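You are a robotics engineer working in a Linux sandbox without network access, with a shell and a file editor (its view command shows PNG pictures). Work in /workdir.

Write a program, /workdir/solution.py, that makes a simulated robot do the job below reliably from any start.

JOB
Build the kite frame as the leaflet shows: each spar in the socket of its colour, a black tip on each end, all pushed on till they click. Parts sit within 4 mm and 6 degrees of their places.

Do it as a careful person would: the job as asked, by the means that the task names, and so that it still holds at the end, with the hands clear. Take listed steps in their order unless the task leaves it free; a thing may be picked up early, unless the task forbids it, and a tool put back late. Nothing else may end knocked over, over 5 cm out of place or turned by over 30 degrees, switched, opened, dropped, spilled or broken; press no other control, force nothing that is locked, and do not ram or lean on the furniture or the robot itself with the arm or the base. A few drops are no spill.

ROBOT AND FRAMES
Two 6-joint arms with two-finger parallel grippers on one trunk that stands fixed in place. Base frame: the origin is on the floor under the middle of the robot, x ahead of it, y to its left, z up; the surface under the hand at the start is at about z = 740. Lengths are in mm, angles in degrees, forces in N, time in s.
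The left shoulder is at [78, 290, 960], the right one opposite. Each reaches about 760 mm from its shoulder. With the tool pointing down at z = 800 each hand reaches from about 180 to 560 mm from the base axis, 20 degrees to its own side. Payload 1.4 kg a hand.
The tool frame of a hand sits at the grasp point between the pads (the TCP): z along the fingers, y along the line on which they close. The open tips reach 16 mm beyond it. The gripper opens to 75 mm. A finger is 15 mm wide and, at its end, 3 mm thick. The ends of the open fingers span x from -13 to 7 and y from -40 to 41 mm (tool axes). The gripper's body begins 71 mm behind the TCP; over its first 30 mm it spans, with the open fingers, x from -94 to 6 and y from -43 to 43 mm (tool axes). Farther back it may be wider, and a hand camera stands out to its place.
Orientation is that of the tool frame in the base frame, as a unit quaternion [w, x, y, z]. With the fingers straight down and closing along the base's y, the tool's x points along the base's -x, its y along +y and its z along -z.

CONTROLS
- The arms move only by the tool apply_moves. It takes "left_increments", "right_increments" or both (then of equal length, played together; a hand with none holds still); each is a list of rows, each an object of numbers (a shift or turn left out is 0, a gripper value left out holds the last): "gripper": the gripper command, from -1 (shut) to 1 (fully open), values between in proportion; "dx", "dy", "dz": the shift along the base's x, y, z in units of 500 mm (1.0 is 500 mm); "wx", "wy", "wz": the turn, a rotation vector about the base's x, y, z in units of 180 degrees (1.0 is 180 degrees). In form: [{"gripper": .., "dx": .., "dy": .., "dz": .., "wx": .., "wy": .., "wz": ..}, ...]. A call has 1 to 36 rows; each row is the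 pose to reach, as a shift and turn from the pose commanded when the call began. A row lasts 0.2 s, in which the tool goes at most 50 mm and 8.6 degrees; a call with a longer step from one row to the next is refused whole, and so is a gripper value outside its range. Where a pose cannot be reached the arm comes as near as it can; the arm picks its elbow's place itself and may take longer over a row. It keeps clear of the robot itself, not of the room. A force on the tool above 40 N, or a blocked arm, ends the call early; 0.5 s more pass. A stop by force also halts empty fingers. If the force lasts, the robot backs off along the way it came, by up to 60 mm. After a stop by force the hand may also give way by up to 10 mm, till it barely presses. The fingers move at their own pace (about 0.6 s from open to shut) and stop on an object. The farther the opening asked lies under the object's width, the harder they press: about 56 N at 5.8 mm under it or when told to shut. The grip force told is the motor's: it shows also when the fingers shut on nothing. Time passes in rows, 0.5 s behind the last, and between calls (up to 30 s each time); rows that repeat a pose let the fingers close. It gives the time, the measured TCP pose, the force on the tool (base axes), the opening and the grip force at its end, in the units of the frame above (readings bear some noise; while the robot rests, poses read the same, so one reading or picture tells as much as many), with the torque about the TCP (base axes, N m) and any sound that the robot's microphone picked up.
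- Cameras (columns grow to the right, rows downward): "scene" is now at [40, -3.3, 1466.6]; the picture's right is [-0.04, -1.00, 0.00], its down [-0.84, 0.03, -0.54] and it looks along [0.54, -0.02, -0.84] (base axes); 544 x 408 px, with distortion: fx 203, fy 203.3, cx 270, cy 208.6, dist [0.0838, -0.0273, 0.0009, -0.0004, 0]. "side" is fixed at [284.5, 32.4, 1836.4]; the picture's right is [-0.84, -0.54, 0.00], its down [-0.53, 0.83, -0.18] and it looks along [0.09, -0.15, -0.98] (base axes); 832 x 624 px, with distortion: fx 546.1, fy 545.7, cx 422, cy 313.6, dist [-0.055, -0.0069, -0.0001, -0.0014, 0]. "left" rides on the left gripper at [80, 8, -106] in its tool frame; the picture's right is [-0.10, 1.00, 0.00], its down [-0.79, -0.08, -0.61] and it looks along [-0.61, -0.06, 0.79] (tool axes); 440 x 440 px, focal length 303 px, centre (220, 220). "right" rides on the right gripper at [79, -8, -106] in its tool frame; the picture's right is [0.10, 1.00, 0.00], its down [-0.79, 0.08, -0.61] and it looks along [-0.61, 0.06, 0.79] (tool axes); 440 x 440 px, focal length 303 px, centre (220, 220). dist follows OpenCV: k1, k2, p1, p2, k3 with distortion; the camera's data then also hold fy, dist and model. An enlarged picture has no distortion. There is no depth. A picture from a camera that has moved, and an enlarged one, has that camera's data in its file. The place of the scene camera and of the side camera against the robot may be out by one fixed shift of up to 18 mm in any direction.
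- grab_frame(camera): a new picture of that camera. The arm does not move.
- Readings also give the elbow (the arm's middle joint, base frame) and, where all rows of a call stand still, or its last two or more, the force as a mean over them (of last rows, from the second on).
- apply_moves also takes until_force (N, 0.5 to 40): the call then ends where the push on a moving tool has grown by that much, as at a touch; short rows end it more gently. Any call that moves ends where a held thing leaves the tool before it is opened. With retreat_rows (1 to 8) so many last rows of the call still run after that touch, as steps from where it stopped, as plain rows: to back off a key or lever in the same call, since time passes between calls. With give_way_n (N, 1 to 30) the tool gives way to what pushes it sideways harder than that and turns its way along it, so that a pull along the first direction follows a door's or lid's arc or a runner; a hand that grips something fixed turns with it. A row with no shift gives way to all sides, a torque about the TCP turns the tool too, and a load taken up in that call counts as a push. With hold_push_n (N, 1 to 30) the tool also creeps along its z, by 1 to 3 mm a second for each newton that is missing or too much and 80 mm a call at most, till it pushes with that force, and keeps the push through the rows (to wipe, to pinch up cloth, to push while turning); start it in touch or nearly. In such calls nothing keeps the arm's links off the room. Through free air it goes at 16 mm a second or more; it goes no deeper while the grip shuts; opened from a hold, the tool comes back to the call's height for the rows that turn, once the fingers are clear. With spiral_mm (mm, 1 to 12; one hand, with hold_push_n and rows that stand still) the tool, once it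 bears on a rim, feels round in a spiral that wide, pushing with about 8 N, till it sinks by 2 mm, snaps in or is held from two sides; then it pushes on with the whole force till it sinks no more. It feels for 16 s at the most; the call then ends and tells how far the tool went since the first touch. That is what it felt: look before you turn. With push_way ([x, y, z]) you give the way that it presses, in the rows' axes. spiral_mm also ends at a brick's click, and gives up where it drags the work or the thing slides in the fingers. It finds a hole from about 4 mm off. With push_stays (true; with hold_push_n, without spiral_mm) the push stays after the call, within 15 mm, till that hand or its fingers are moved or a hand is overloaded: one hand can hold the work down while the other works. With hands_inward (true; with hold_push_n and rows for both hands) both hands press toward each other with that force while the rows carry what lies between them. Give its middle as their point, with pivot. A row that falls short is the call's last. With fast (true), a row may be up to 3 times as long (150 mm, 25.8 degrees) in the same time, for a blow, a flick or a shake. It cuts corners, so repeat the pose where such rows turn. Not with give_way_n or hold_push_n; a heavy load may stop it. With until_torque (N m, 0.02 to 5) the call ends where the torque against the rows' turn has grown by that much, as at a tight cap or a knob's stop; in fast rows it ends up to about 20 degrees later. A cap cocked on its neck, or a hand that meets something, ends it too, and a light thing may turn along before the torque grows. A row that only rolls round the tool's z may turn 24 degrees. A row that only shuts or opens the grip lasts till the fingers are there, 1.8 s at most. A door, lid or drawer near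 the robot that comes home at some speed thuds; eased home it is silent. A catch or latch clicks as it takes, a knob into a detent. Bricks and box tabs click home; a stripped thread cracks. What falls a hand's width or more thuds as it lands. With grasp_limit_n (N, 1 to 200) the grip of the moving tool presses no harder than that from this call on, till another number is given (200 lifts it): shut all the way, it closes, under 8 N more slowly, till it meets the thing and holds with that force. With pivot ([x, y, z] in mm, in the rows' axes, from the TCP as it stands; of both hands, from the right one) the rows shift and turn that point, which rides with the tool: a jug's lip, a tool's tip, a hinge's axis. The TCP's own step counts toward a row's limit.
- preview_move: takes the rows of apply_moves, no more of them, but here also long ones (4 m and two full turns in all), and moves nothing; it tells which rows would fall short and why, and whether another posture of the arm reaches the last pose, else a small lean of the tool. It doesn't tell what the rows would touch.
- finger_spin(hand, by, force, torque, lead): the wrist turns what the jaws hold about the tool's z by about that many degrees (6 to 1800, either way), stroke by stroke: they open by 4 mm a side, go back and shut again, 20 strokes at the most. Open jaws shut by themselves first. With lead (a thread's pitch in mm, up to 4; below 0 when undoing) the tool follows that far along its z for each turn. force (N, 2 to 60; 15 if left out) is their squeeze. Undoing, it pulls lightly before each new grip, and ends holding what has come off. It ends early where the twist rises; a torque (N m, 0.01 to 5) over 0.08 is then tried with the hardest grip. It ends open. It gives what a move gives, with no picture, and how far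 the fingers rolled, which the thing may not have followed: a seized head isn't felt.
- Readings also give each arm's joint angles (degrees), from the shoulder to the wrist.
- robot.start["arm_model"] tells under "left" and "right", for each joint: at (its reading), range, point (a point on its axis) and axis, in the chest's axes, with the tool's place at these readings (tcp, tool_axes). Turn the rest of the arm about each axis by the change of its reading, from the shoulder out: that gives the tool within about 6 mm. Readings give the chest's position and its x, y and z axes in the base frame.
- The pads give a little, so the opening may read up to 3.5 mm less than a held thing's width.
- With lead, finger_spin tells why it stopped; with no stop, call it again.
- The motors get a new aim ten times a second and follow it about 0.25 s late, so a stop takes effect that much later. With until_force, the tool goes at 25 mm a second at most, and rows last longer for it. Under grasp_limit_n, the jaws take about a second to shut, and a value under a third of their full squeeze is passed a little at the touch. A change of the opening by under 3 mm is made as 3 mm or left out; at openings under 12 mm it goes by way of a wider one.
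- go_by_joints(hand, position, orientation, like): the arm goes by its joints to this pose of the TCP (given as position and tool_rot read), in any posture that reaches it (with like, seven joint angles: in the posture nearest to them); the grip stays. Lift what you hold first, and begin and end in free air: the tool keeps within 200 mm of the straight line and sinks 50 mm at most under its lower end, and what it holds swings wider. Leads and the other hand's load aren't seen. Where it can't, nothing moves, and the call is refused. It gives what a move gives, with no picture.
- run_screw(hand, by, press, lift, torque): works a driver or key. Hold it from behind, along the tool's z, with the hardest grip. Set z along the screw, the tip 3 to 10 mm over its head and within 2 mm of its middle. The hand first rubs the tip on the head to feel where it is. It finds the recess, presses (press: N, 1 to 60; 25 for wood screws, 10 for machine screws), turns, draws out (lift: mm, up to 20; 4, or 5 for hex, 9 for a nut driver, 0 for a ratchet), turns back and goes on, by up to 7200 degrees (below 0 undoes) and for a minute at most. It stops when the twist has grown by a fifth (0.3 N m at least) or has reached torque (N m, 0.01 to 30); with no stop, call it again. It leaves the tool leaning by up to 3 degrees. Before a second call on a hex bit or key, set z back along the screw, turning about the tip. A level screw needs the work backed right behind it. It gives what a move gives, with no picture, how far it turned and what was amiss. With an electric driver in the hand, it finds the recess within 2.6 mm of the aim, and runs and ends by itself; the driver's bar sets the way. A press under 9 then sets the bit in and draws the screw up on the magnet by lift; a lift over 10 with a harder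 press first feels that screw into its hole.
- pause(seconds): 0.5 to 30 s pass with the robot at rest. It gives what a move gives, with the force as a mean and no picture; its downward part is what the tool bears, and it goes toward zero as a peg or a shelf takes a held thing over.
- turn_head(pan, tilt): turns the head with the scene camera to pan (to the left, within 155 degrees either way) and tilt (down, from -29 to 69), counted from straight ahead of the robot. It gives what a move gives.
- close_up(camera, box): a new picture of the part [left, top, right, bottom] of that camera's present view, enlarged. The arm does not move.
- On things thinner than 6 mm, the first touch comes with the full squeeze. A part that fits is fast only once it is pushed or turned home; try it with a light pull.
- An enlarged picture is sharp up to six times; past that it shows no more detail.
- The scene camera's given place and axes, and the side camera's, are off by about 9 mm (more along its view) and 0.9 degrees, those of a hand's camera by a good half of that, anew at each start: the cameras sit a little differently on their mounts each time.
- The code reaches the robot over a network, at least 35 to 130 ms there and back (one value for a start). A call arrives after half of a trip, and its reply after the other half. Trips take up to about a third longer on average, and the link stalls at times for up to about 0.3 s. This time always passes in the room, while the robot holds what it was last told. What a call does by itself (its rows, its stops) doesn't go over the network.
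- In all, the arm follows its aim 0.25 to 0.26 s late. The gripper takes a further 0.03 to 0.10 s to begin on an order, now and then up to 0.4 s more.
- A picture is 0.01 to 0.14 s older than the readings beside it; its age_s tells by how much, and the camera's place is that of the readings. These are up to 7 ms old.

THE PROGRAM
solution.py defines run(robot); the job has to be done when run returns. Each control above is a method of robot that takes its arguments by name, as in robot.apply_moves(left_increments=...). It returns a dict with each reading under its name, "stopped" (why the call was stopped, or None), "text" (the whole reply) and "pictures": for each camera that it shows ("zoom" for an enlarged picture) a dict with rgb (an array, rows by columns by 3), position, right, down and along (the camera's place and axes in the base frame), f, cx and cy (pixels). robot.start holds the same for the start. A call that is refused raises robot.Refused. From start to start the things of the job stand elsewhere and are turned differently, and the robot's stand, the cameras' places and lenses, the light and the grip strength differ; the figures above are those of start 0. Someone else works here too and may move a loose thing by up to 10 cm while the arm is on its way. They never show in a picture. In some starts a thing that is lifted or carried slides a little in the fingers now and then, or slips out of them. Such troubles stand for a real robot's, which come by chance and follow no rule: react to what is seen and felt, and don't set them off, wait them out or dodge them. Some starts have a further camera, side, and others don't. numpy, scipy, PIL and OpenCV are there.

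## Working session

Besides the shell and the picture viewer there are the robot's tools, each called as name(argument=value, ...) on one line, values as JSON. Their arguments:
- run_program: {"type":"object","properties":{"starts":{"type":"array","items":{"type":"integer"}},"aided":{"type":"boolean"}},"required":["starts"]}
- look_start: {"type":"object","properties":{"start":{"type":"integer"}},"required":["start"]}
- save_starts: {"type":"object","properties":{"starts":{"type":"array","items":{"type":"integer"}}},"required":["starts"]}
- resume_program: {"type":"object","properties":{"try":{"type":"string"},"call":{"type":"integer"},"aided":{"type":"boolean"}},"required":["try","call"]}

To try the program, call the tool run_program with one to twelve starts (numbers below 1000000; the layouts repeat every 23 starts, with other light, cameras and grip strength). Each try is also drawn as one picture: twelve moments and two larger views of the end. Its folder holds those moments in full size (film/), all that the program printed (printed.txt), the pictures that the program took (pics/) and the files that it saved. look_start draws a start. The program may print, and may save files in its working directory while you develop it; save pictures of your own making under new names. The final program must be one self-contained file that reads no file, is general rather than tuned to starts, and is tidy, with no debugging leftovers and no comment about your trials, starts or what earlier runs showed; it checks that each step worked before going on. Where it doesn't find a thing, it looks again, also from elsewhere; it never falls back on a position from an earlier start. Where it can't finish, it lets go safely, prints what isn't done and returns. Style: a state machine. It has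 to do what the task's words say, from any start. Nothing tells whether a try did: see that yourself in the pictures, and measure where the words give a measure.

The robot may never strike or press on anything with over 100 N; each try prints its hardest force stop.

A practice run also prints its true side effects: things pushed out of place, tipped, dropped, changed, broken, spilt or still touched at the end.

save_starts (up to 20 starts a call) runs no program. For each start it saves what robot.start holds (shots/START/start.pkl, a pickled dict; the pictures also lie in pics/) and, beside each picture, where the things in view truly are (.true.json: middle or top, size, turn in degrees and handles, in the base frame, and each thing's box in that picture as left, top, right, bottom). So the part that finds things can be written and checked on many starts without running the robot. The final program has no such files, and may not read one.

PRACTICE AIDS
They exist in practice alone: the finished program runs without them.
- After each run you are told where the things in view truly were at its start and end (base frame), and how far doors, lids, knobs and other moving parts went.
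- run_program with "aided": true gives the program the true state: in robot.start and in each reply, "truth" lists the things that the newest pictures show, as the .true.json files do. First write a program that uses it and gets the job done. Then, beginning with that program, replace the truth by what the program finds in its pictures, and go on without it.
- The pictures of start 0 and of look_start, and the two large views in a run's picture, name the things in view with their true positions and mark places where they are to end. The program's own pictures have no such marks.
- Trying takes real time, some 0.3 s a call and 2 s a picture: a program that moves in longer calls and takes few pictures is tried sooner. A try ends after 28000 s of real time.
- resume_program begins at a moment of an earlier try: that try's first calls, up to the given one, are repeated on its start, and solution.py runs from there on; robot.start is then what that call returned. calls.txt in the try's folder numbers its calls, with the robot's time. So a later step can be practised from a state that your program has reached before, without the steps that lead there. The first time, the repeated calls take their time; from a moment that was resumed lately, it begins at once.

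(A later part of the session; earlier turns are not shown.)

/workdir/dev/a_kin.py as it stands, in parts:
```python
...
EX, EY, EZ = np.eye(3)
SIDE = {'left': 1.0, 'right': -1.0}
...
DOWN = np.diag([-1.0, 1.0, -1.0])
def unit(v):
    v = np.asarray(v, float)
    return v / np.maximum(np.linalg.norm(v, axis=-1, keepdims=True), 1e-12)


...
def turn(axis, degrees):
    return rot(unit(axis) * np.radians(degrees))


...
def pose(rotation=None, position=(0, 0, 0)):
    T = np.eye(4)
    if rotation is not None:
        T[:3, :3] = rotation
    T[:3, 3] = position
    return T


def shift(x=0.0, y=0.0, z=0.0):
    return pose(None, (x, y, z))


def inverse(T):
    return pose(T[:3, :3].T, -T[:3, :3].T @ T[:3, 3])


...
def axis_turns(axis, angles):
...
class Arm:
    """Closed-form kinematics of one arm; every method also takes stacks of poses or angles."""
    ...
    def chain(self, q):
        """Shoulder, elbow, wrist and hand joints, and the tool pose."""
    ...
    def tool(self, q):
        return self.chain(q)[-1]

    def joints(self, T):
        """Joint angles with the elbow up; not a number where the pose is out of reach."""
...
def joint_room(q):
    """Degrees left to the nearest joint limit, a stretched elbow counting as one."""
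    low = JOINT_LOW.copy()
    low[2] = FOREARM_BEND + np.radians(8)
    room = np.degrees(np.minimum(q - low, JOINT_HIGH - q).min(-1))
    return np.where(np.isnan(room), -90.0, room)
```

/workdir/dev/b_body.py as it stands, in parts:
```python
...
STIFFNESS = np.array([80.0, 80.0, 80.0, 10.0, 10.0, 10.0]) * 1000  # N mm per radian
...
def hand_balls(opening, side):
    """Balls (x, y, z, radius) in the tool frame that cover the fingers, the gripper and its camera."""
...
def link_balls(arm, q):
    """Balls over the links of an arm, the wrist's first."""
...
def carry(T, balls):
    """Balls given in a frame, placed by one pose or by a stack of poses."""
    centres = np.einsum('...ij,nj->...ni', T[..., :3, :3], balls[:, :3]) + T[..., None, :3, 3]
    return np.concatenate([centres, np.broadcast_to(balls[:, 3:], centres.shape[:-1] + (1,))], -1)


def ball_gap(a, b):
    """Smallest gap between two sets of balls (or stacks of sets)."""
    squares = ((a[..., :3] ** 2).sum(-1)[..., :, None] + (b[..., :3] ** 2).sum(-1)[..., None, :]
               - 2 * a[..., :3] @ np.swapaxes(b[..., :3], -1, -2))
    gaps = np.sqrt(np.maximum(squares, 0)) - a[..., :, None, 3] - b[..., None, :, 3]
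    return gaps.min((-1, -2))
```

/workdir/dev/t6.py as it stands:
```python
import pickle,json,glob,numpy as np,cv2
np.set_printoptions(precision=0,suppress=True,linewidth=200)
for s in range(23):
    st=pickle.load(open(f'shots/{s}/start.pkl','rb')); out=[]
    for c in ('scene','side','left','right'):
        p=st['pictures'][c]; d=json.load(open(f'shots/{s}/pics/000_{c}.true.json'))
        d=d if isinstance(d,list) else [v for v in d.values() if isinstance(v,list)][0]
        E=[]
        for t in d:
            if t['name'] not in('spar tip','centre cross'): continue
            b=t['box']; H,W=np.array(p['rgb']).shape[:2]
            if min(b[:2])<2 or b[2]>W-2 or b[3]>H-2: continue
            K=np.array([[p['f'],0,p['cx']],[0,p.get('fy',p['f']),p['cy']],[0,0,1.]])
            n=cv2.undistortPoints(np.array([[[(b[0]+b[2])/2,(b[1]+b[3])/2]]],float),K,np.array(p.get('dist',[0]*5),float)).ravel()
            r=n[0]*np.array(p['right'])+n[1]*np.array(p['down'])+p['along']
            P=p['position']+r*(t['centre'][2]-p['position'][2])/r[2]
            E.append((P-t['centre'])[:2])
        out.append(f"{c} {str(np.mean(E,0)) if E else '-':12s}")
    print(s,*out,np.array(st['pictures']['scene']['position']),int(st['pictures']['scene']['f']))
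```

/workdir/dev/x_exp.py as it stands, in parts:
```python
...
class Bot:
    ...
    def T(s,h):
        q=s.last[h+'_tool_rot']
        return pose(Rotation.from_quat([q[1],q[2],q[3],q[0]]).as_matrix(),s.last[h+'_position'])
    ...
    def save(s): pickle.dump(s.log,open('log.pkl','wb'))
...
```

View /workdir/pics/m.png

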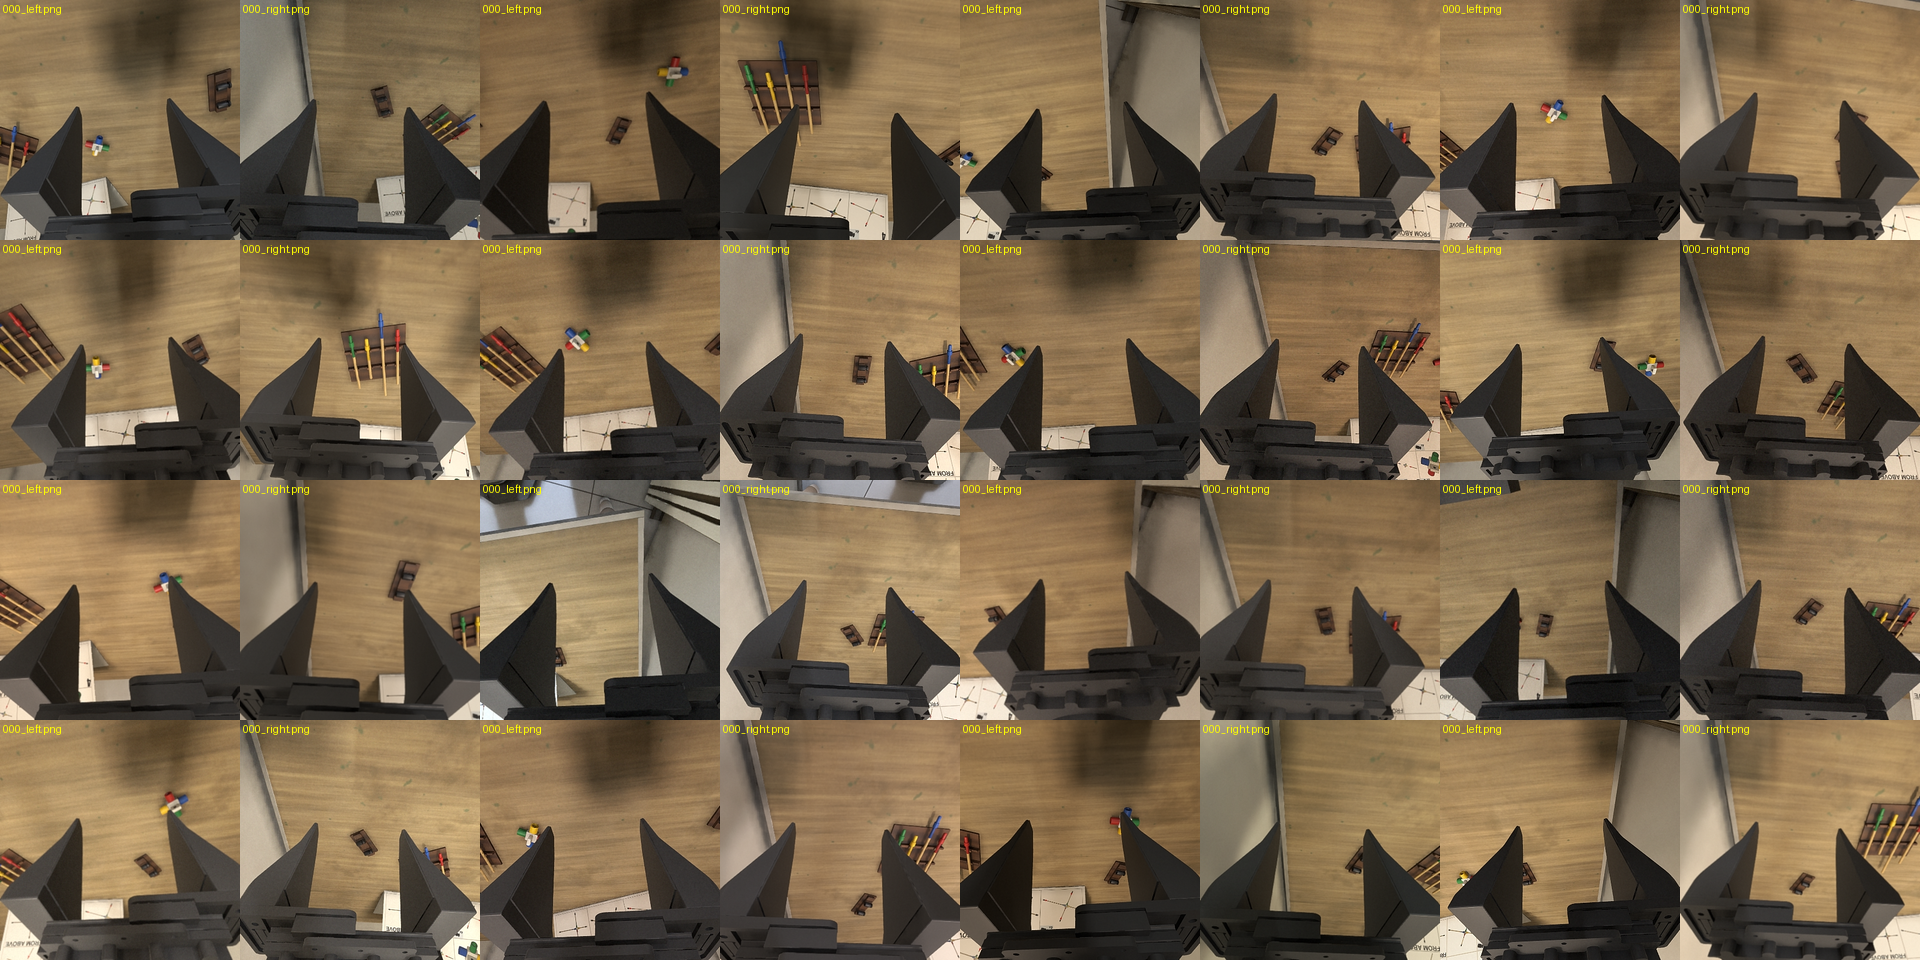

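```bash
cd /workdir; sed -i "s/if t\['name'\] not in('spar tip','centre cross'): continue/if t['name'] not in('spar tip','centre cross') or 'box' not in t: continue/" dev/t6.py; cat >> dev/t6.py <<'E'
    from scipy.spatial.transform import Rotation
    o=[]
    for h in('left','right'):
        q=st[h+'_tool_rot']; R=Rotation.from_quat([q[1],q[2],q[3],q[0]]).as_matrix(); p=st['pictures'][h]
        a=R.T@p['along']
        o+=[R.T@(np.array(p['position'])-st[h+'_position']),round(float(np.degrees(np.arctan2(-a[0],a[2])))),int(p['f']),np.array(p['rgb']).shape[:2],'dist' in p]
    print('      ',*o)
E
python dev/t6.py
```

```text
0 scene [-10.   2.]  side [  3. -27.]  left [11.  4.]    right [-9.  0.]    [  40.   -3. 1467.] 203
       [  79.    8. -107.] 38 302 (440, 440) False [  80.   -7. -106.] 38 302 (440, 440) False
1 scene [19.  6.]    side [-10.  25.]  left [ 8. -1.]    right [18. 17.]    [ 647.   51. 1851.] 399
       [  80.    7. -107.] 38 302 (440, 440) False [  79.   -8. -107.] 38 302 (440, 440) False
2 scene [ 7. -5.]    side [3. 2.]      left [26. 15.]    right [ 11. -10.]  [ 259.   49. 1824.] 440
       [  79.    8. -107.] 38 302 (440, 440) False [  80.   -7. -106.] 38 302 (440, 440) False
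3 scene [-17.  -2.]  side [ 1. -8.]    left [-17.   1.]  right -            [ 244.  -38. 1791.] 433
       [  79.    8. -107.] 38 302 (440, 440) False [  80.   -7. -106.] 38 302 (440, 440) False
4 scene [ 5. 13.]    side [-10.  10.]  left [-20.  -9.]  right -            [ 131.   85. 2033.] 547
       [  80.    7. -107.] 38 302 (440, 440) False [  79.   -8. -106.] 38 302 (440, 440) False
5 scene [8. 0.]      side [13. -5.]    left [-5. 14.]    right [5. 7.]      [ 219.  -36. 1780.] 404
       [  81.    7. -107.] 38 302 (440, 440) False [  80.   -8. -106.] 38 302 (440, 440) False
6 scene [-6. 11.]    side [-26.  -3.]  left [-26.  24.]  right [-65.   8.]  [ 377.    7. 1832.] 388
       [  79.    7. -107.] 38 302 (440, 440) False [  79.   -7. -106.] 38 302 (440, 440) False
7 scene [26.  4.]    side [10. 15.]    left [  1. -22.]  right [-6. 14.]    [ 141.  126. 2163.] 547
       [  80.    7. -107.] 38 302 (440, 440) False [  79.   -8. -106.] 38 302 (440, 440) False
8 scene [-7.  4.]    side [8. 7.]      left [-42.  -3.]  right [17. -4.]    [  52.  629. 1506.] 406
       [  79.    7. -107.] 38 302 (440, 440) False [  79.   -8. -107.] 38 302 (440, 440) False
9 scene [-23.   6.]  side [25. -2.]    left [23. 21.]    right [-18.   1.]  [ 276.  -93. 1848.] 406
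       [  80.    7. -108.] 38 302 (440, 440) False [  79.   -8. -106.] 38 302 (440, 440) False
10 scene [-18. -35.]  side [-7. -0.]    left [ 7. 27.]    right [  2. -18.]  [ 164.  238. 2137.] 547
       [  79.    8. -107.] 38 302 (440, 440) False [  80.   -7. -106.] 38 302 (440, 440) False
11 scene [ -7. -20.]  side [  7. -17.]  left [16. 38.]    right [-1. 22.]    [ 167. -194. 1791.] 405
       [  79.    9. -107.] 38 302 (440, 440) False [  80.   -7. -106.] 38 302 (440, 440) False
12 scene [ -1. -21.]  side [-17.  -9.]  left [-6.  4.]    right [-15.  10.]  [  38.  -15. 1466.] 238
       [  79.    9. -107.] 38 302 (440, 440) False [  80.   -7. -106.] 38 302 (440, 440) False
13 scene [-10.  -6.]  side [-4. 16.]    left [-2. -5.]    right [61.  9.]    [ 218.  110. 1774.] 436
       [  80.    9. -107.] 38 302 (440, 440) False [  80.   -8. -106.] 38 302 (440, 440) False
14 scene [ 12. -19.]  side [ 1. -1.]    left [-21. -19.]  right [-8.  3.]    [ 279.  289. 1755.] 360
       [  80.    8. -107.] 38 302 (440, 440) False [  80.   -8. -106.] 38 302 (440, 440) False
15 scene [ -8. -18.]  side [  2. -14.]  left [-30.  -5.]  right [ -7. -12.]  [ 158.  -46. 1817.] 398
       [  79.    8. -107.] 38 302 (440, 440) False [  79.   -7. -106.] 38 302 (440, 440) False
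16 scene [-13. -13.]  side [-7. -1.]    left [-21.   7.]  right [  5. -11.]  [ 137. -173. 2118.] 489
       [  79.    7. -107.] 38 302 (440, 440) False [  82.   -8. -104.] 37 302 (440, 440) False
17 scene [-16. -15.]  side [ 6. -6.]    left [-14.   8.]  right [ 32. -17.]  [ 233.  177. 1738.] 384
       [  79.    9. -107.] 38 302 (440, 440) False [  80.   -7. -106.] 38 302 (440, 440) False
18 scene [  5. -21.]  side [ 5. -2.]    left [-5. -8.]    right [ 65. -33.]  [ 407.   -8. 1850.] 406
       [  79.    9. -107.] 38 302 (440, 440) False [  80.   -8. -106.] 38 302 (440, 440) False
19 scene [-9.  5.]    side [-3.  8.]    left [ 16. -15.]  right [ -5. -25.]  [ 332.   36. 1816.] 421
       [  79.    7. -107.] 38 302 (440, 440) False [  79.   -8. -106.] 38 302 (440, 440) False
20 scene [-6. -2.]    side [-5. 18.]    left [-51.  -7.]  right [-19. -27.]  [ 579.  175. 1877.] 405
       [  83.    7. -105.] 38 302 (440, 440) False [  79.   -8. -106.] 38 302 (440, 440) False
21 scene [  3. -15.]  side [ 1. -7.]    left [5. 3.]      right [-13. -13.]  [ 293.  112. 1861.] 426
       [  80.    9. -107.] 38 302 (440, 440) False [  80.   -8. -106.] 38 302 (440, 440) False
22 scene [23. -7.]    side [ 18. -11.]  left [-10.   2.]  right [-13. -19.]  [ 176. -505. 1655.] 445
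       [  80.    9. -107.] 38 302 (440, 440) False [  80.   -8. -106.] 38 302 (440, 440) False
```

```bash
cd /workdir
cat > dev/c_parts.py <<'E'

# ------------------------------------------------------------------- parts
SPAR_LENGTH = {'blue': 241.0, 'yellow': 116.0, 'green': 161.0, 'red': 161.0}
SOCKET_YAW = {'blue': 0.0, 'red': 90.0, 'yellow': 180.0, 'green': 270.0}
SOCKET_MOUTH, PLUG_LENGTH, TIP_LENGTH, TIP_DEPTH = 32.0, 16.0, 26.0, 16.0


def ball_row(start, end, radius, spacing):
    count = int(np.ceil(np.linalg.norm(np.subtract(end, start)) / spacing)) + 1
    return np.column_stack([np.linspace(start, end, count), np.full(count, float(radius))])


def frame_balls(spars, tips):
    balls = [[[0, 0, 5, 18]]]
    for colour, yaw in SOCKET_YAW.items():
        way = turn(EZ, yaw) @ EX
        balls.append([[*(23 * way), 11]])
        if colour in spars:
            reach = SOCKET_MOUTH - PLUG_LENGTH + SPAR_LENGTH[colour]
            balls.append(ball_row(40 * way, (reach - 4) * way, 6, 18))
            if colour in tips:
                balls.append([[*((reach + 2) * way), 10]])
    return np.vstack(balls)
E
cat > dev/t7.py <<'E'
import sys
for f in ('a_kin','b_body','c_parts'): exec(open(f'dev/{f}.py').read())
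np.set_printoptions(precision=1,suppress=True,linewidth=200)
ARM={h:Arm([60,300*SIDE[h],960]) for h in SIDE}
def ffq(arm,q,F,P):
    sh,el,wr,ha,T=arm.chain(q)
    ac=np.stack([-np.sin(q[:,0]),np.cos(q[:,0]),0*q[:,0]],-1)
    fi=(axis_turns(2,q[:,0])@axis_turns(1,q[:,1]+q[:,2]+q[:,3]))[...,0]
    ax=np.stack([0*ac+EZ,ac,ac,ac,fi,T[:,:3,2]],1); pt=np.stack([0*ac+arm.base,sh,el,wr,ha,ha],1)
    return (ax*np.cross(P[:,None]-pt,F[:,None])).sum(-1)/STIFFNESS
def skel(arm,q):
    sh,el,wr,ha,T=arm.chain(q)
    P=np.stack([el,(el+wr)/2,(el+3*wr)/4,wr,ha],1); return np.concatenate([P,0*P[...,:1]],-1)
def raygap(c,P,balls):
    d=P-c; L=np.linalg.norm(d,axis=-1,keepdims=True); u=d/L
    v=balls[...,:3]-c[:,None]; t=np.clip((v*u[:,None]).sum(-1),25,L-12)
    return (np.linalg.norm(v-t[...,None]*u[:,None],axis=-1)-balls[...,3]).min(1)
def setup(kind,col,sig,phi,p,s):
    H=pose(turn(EZ,180 if sig>0 else 0)@DOWN@turn(EY,phi),[0,0,11])@shift(-2,0,-16)
    S=pose(turn(EZ,SOCKET_YAW[col]))
    if kind=='spar':
        others=[c for c in SPAR_LENGTH if c!=col and (col in('red','green') or c in('blue','yellow'))]
        fb=frame_balls(others,[]); home=16; mouth=32
        pb=ball_row([20,0,0],[SPAR_LENGTH[col],0,0],6,18)
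        G=pose(DOWN@turn(EY,p),[s,0,0])@shift(-2,0,-11)
    else:
        fb=frame_balls(list(SPAR_LENGTH),[c for c in SPAR_LENGTH if c!=col]); mouth=16+SPAR_LENGTH[col]; home=mouth-16
        pb=np.array([[13,0,0,9.]]); G=pose(DOWN@turn(EY,p),[12,0,0])@shift(-2,0,-9)
    return dict(kind=kind,H=H,S=S,fb=fb,pb=pb,G=G,home=home,mouth=mouth)
def poses(x):
    R=axis_turns(2,np.radians(x[:,3]))@axis_turns(1,np.radians(x[:,4]))@axis_turns(0,np.radians(x[:,5]))
    W=np.zeros((len(x),4,4)); W[:,:3,:3]=R; W[:,:3,3]=x[:,:3]; W[:,3,3]=1
    Ro=np.zeros((len(x),4,4)); Ro[:,:3,:3]=axis_turns(0,np.radians(x[:,6])); Ro[:,3,3]=1
    return W,Ro
def margins(x,c):
    W,Ro=poses(x)   # W: hub centre, x along the socket
    F=W@inverse(c['S']); TH=F@c['H']; u=W[:,:3,0]; M=W[:,:3,3]+u*c['mouth']
    qH=ARM['left'].joints(TH); m={}
    Ps=[W@Ro@shift(d) for d in (c['home'],c['mouth']+8,c['mouth']+30)]
    TI=[P@c['G'] for P in Ps]; qI=[ARM['right'].joints(T) for T in TI]
    back=TI[0]@shift(z=-45); qB=ARM['right'].joints(back)
    qHf=qH+ffq(ARM['left'],qH,27*u,M); qIf=qI[0]+ffq(ARM['right'],qI[0],-27*u,M)
    m['jH']=joint_room(qH)-4; m['jI']=np.min([joint_room(q) for q in qI+[qB]],0)-4; m['jF']=np.minimum(joint_room(qHf),joint_room(qIf))+2
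    qH,qHf,qIf,qB=[np.nan_to_num(q) for q in (qH,qHf,qIf,qB)]; qI=[np.nan_to_num(q) for q in qI]
    hb=carry(TH,hand_balls(8,1)); fb=carry(F,c['fb']); lH=link_balls(ARM['left'],qH); H=np.concatenate([hb,lH],1)
    ib=hand_balls(26,-1); body=ib[np.r_[4:9,13:len(ib)]]
    g=[];gf=[];low=[];vis=[]
    for T,q,P in ((TI[0],qI[0],Ps[0]),(TI[2],qI[2],Ps[2]),(back,qB,Ps[0])):
        I=np.concatenate([carry(T,ib),link_balls(ARM['right'],q)],1); pb=carry(P,c['pb'])
        g.append(ball_gap(np.concatenate([I,pb],1),H)); gf.append(ball_gap(np.concatenate([carry(T,body),I[:,len(ib):]],1),fb))
        low.append(np.concatenate([carry(T,ib),pb],1))
        gf.append(ball_gap(pb,I[:,len(ib):]))
    m['hands']=np.min(g,0)*.8; m['frame']=np.minimum(np.min(gf,0)*1.0,ball_gap(fb,lH)*.5)
    m['wrist']=(np.minimum(ball_gap(skel(ARM['left'],qH),skel(ARM['right'],qI[0]))-25,ball_gap(skel(ARM['left'],qHf),skel(ARM['right'],qIf)))-150)*.5
    B=np.concatenate(low+[hb,fb],1); L=np.concatenate([lH[:,:6],link_balls(ARM['right'],qI[0])[:,:6]],1); A=np.concatenate([B,L],1)
    m['room']=np.min([(A[...,2]-A[...,3]).min(1)-772,680-(A[...,0]+A[...,3]).max(1),(B[...,0]-B[...,3]).min(1)-150,590-(abs(A[...,1])+A[...,3]).max(1)],0)*.7
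    cI=(TI[1]@np.array([80,-8,-106,1.]))[:,:3]; cH=(TH@np.array([80,8,-106,1.]))[:,:3]
    m['seeI']=raygap(cI,M-4*u,hb)*1.5+5
    if c['kind']=='spar':
        m['seeI']=np.minimum(m['seeI'],raygap(cI,M-2*u,fb[:,:1])*3+10)
        I=carry(TI[1],ib); sH=np.minimum(raygap(cH,M+12*u,np.concatenate([hb,I],1)),raygap(cH,M,np.concatenate([hb,I],1)))
        a=unit(np.cross(cI-M,u)); b=unit(np.cross(cH-M,u)); m['_stereo']=np.degrees(np.arccos(np.clip((a*b).sum(-1),-1,1))); m['_seeH']=sH
    m['_ffmm']=np.maximum(np.linalg.norm(ARM['left'].tool(qHf)[:,:3,3]-TH[:,:3,3],axis=1),np.linalg.norm(ARM['right'].tool(qIf)[:,:3,3]-TI[0][:,:3,3],axis=1))
    return m
def score(x,c):
    m=margins(x,c); v=np.array([a for k,a in m.items() if k[0]!='_']); v=np.nan_to_num(v,nan=-100)
    soft=-4*np.log(np.exp(-np.clip(v,-300,40)/4).sum(0))
    return soft-.03*(x[:,2]-800)-.03*(abs(x[:,4])+abs(x[:,5]))
LO=np.array([250,-200,790,-180,-45,-70,-110.]); HI=np.array([620,300,950,180,45,70,110.])
def solve(c,seed=0,n=120,it=70):
    r=np.random.default_rng(seed); X=r.uniform(LO,HI,(1500,7)); S=score(X,c); k=np.argsort(-S)[:n]; X,S=X[k],S[k]
    for i in range(it):
        a,b,d=(X[r.integers(0,n,n)] for _ in range(3)); best=X[np.argsort(-S)[r.integers(0,max(3,n//5),n)]]
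        Y=X+.6*(best-X)+.6*(b-d); Y=np.where(r.random((n,7))<.9,Y,X); Y[:,3]=(Y[:,3]+180)%360-180; Y=np.clip(Y,LO,HI); T=score(Y,c)
        w=T>S; X[w]=Y[w]; S[w]=T[w]
    return X[S.argmax()],S.max()
def show(tag,x,c):
    print(tag,'%.1f'%score(x[None],c)[0],np.round(x).astype(int).tolist(),' '.join(f'{k}={v[0]:.0f}' for k,v in margins(x[None],c).items()),flush=True)
if __name__=='__main__':
    kind=sys.argv[1]; phi=float(sys.argv[2]); p=float(sys.argv[3]); s=float(sys.argv[4])
    for col in SOCKET_YAW:
        for sig in (1,-1):
            c=setup(kind,col,sig,phi,p,s); x,S=solve(c); show(f'{kind} {col:6s} {sig:2d}',x,c)
E
export OMP_NUM_THREADS=1; time (python dev/t7.py spar 0 15 40 > /tmp/o1 & python dev/t7.py tip 0 10 0 > /tmp/o2; wait); cat /tmp/o1 /tmp/o2
```

```text
spar blue    1 19.6 [535, 300, 856, -94, -13, 18, 72] jH=36 jI=33 jF=38 hands=23 frame=46 wrist=55 room=35 seeI=45 _stereo=72 _seeH=15 _ffmm=176
spar blue   -1 19.0 [320, 299, 843, -24, -8, -10, 89] jH=36 jI=36 jF=38 hands=21 frame=46 wrist=47 room=33 seeI=46 _stereo=96 _seeH=-3 _ffmm=208
spar red     1 17.1 [352, 221, 830, -28, -3, 0, 55] jH=39 jI=38 jF=38 hands=18 frame=46 wrist=38 room=30 seeI=38 _stereo=28 _seeH=15 _ffmm=223
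spar red    -1 15.0 [347, 132, 828, -30, -3, 0, 66] jH=32 jI=40 jF=31 hands=18 frame=25 wrist=22 room=28 seeI=39 _stereo=100 _seeH=15 _ffmm=242
spar yellow  1 18.3 [413, 300, 852, -32, -7, -4, 89] jH=29 jI=32 jF=38 hands=21 frame=46 wrist=47 room=31 seeI=46 _stereo=96 _seeH=-3 _ffmm=220
spar yellow -1 19.0 [553, 281, 867, -98, -9, 21, 69] jH=37 jI=30 jF=36 hands=23 frame=46 wrist=49 room=35 seeI=45 _stereo=69 _seeH=15 _ffmm=168
spar green   1 14.6 [340, 135, 835, -32, -7, 2, 66] jH=32 jI=40 jF=31 hands=18 frame=24 wrist=22 room=26 seeI=39 _stereo=100 _seeH=15 _ffmm=242
spar green  -1 17.1 [353, 229, 830, -28, -3, 0, 56] jH=39 jI=38 jF=38 hands=18 frame=46 wrist=39 room=30 seeI=38 _stereo=29 _seeH=15 _ffmm=222
tip blue    1 23.7 [437, 300, 887, -89, -21, 15, 71] jH=36 jI=36 jF=37 hands=122 frame=30 wrist=111 room=40 seeI=277 _ffmm=149
tip blue   -1 26.4 [327, 247, 839, -40, -2, 1, 50] jH=36 jI=40 jF=41 hands=77 frame=30 wrist=42 room=36 seeI=211 _ffmm=218
tip red     1 26.3 [360, 230, 839, -35, -1, 1, 51] jH=35 jI=40 jF=40 hands=78 frame=30 wrist=53 room=37 seeI=202 _ffmm=209
tip red    -1 24.6 [365, -39, 884, -31, -15, -20, 68] jH=40 jI=46 jF=39 hands=54 frame=30 wrist=40 room=40 seeI=174 _ffmm=256
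tip yellow  1 24.5 [422, 298, 875, -36, -9, 11, 72] jH=37 jI=35 jF=41 hands=37 frame=30 wrist=44 room=37 seeI=104 _ffmm=226
tip yellow -1 21.2 [444, 281, 911, -87, -17, 14, 72] jH=30 jI=32 jF=36 hands=67 frame=30 wrist=76 room=36 seeI=181 _ffmm=160
tip green   1 24.3 [355, -45, 895, -35, -18, -13, 65] jH=40 jI=46 jF=38 hands=51 frame=30 wrist=40 room=40 seeI=171 _ffmm=256
tip green  -1 26.3 [358, 228, 840, -36, -2, 2, 45] jH=35 jI=40 jF=42 hands=73 frame=30 wrist=46 room=37 seeI=196 _ffmm=211
real	0m45.384s
user	1m22.501s
sys	0m3.506s
```

```bash
cd /workdir
cat > dev/t8.py <<'E'
import pickle,numpy as np,cv2
from PIL import Image
for s in range(0,23,2):
    st=pickle.load(open(f'shots/{s}/start.pkl','rb')); o=[]
    for c in ('scene','left','right'):
        im=np.array(st['pictures'][c]['rgb'],float).reshape(-1,3)+1
        a=np.log(im[:,0]/im[:,1]); b=np.log(im[:,2]/im[:,1])
        k=(b<-.28)&(b>-.85)&(a>0)&(a<.5)&(im[:,1]>50)
        o.append('%s %.2f %.2f %3.0f (%.2f)'%(c,np.median(a[k]),np.median(b[k]),np.median(im[k,1]),k.mean()))
    print(s,*o)
def px(f,pts):
    im=cv2.blur(np.array(Image.open(f).convert('RGB')),(5,5)).astype(float)
    for n,(u,v) in pts.items():
        c=im[int(v*440/280),int(u*440/280)]; print(f[-12:],n,c,'%.2f %.2f'%(np.log(c[0]/c[1]),np.log(c[2]/c[1])))
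d='runs/016_start0/pics/'
px(d+'008_zoom.png',dict(tip=(130,80),tip2=(120,185),board=(70,30),ridge=(130,15),table=(20,60),finger=(20,240),boarddark=(130,133)))
px(d+'020_zoom.png',dict(tip=(130,180),shadow=(130,135),sh2=(200,60),table=(150,260),finger=(60,240)))
px(d+'033_zoom.png',dict(tip=(130,150),shine=(148,140),shadow=(150,250),table=(50,60),finger=(50,240)))
px(d+'057_zoom.png',dict(blue=(148,140),yel=(42,150),yel2=(52,178),red=(212,140),rack=(100,130),wood=(55,225),table=(200,30)))
px(d+'061_zoom.png',dict(blue=(148,140),blue2=(140,195),table=(60,190)))
px(d+'051_zoom.png',dict(wood=(120,220),woodedge=(115,220),yel=(47,175),rack=(90,140)))
E
python dev/t8.py
```

```text
0 scene 0.14 -0.34  94 (0.15) left 0.17 -0.34 119 (0.61) right 0.16 -0.34 104 (0.46)
2 scene 0.22 -0.38  98 (0.54) left 0.21 -0.38 123 (0.43) right 0.22 -0.39 124 (0.60)
4 scene 0.22 -0.37 101 (0.49) left 0.19 -0.35 123 (0.60) right 0.19 -0.36 131 (0.61)
6 scene 0.25 -0.37  98 (0.44) left 0.22 -0.37 112 (0.61) right 0.26 -0.39 108 (0.44)
8 scene 0.27 -0.40 113 (0.32) left 0.23 -0.38 138 (0.64) right 0.21 -0.36 124 (0.50)
10 scene 0.24 -0.39 110 (0.48) left 0.24 -0.38 119 (0.48) right 0.22 -0.38 108 (0.60)
12 scene 0.21 -0.38 114 (0.23) left 0.20 -0.38 140 (0.60) right 0.19 -0.35 142 (0.57)
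14 scene 0.25 -0.48  90 (0.45) left 0.24 -0.42 106 (0.56) right 0.19 -0.40 120 (0.47)
16 scene 0.23 -0.38 118 (0.40) left 0.22 -0.37 107 (0.61) right 0.22 -0.37 104 (0.40)
18 scene 0.12 -0.31 110 (0.43) left 0.17 -0.34 113 (0.57) right 0.10 -0.31 123 (0.34)
20 scene 0.23 -0.34 102 (0.44) left 0.18 -0.32 147 (0.57) right 0.21 -0.33 122 (0.51)
22 scene 0.19 -0.36 148 (0.40) left 0.21 -0.38 128 (0.63) right 0.20 -0.36 132 (0.57)
008_zoom.png tip [32. 31. 27.] 0.03 -0.14
008_zoom.png tip2 [27. 27. 26.] 0.00 -0.04
008_zoom.png board [29. 22. 16.] 0.28 -0.32
008_zoom.png ridge [30. 21. 15.] 0.36 -0.34
008_zoom.png table [64. 54. 36.] 0.17 -0.41
008_zoom.png finger [25. 24. 22.] 0.04 -0.09
008_zoom.png boarddark [23. 16. 11.] 0.36 -0.37
020_zoom.png tip [25. 24. 20.] 0.04 -0.18
020_zoom.png shadow [36. 29. 19.] 0.22 -0.42
020_zoom.png sh2 [64. 54. 37.] 0.17 -0.38
020_zoom.png table [177. 153. 110.] 0.15 -0.33
020_zoom.png finger [29. 26. 19.] 0.11 -0.31
033_zoom.png tip [50. 48. 45.] 0.04 -0.06
033_zoom.png shine [104. 102.  95.] 0.02 -0.07
033_zoom.png shadow [83. 69. 50.] 0.18 -0.32
033_zoom.png table [153. 128.  90.] 0.18 -0.35
033_zoom.png finger [54. 51. 44.] 0.06 -0.15
057_zoom.png blue [ 65.  90. 147.] -0.33 0.49
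057_zoom.png yel [171. 142.  30.] 0.19 -1.55
057_zoom.png yel2 [146. 118.  29.] 0.21 -1.40
057_zoom.png red [125.  38.  32.] 1.19 -0.17
057_zoom.png rack [48. 38. 29.] 0.23 -0.27
057_zoom.png wood [144. 119.  76.] 0.19 -0.45
057_zoom.png table [140. 119.  85.] 0.16 -0.34
061_zoom.png blue [ 69.  83. 116.] -0.18 0.33
061_zoom.png blue2 [18. 30. 53.] -0.51 0.57
061_zoom.png table [65. 55. 38.] 0.17 -0.37
051_zoom.png wood [137. 113.  73.] 0.19 -0.44
051_zoom.png woodedge [65. 49. 33.] 0.28 -0.40
051_zoom.png yel [172. 143.  32.] 0.18 -1.50
051_zoom.png rack [51. 37. 27.] 0.32 -0.32
```

```bash
cd /workdir; python - <<'E'
from PIL import Image
import numpy as np
def g(f,box,s,gam=.6):
    im=np.array(Image.open(f).convert('RGB').crop(box).resize((int((box[2]-box[0])*s),int((box[3]-box[1])*s)),Image.BICUBIC))/255.
    return Image.fromarray((im**gam*255).astype('uint8'))
d='runs/016_start0/pics/'
M=Image.new('RGB',(1700,900))
M.paste(g(d+'008_zoom.png',(90,30,400,350),2.2,.45),(0,0))
M.paste(g(d+'033_zoom.png',(150,150,320,390),2.8),(690,0))
M.paste(g(d+'072_zoom.png',(150,90,260,360),3.2,.8),(1180,0))
M.paste(g(d+'055_zoom.png',(0,160,440,440),.7,.8),(0,705))
M.save('pics/m.png')
E
```

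```text
(no output)
```

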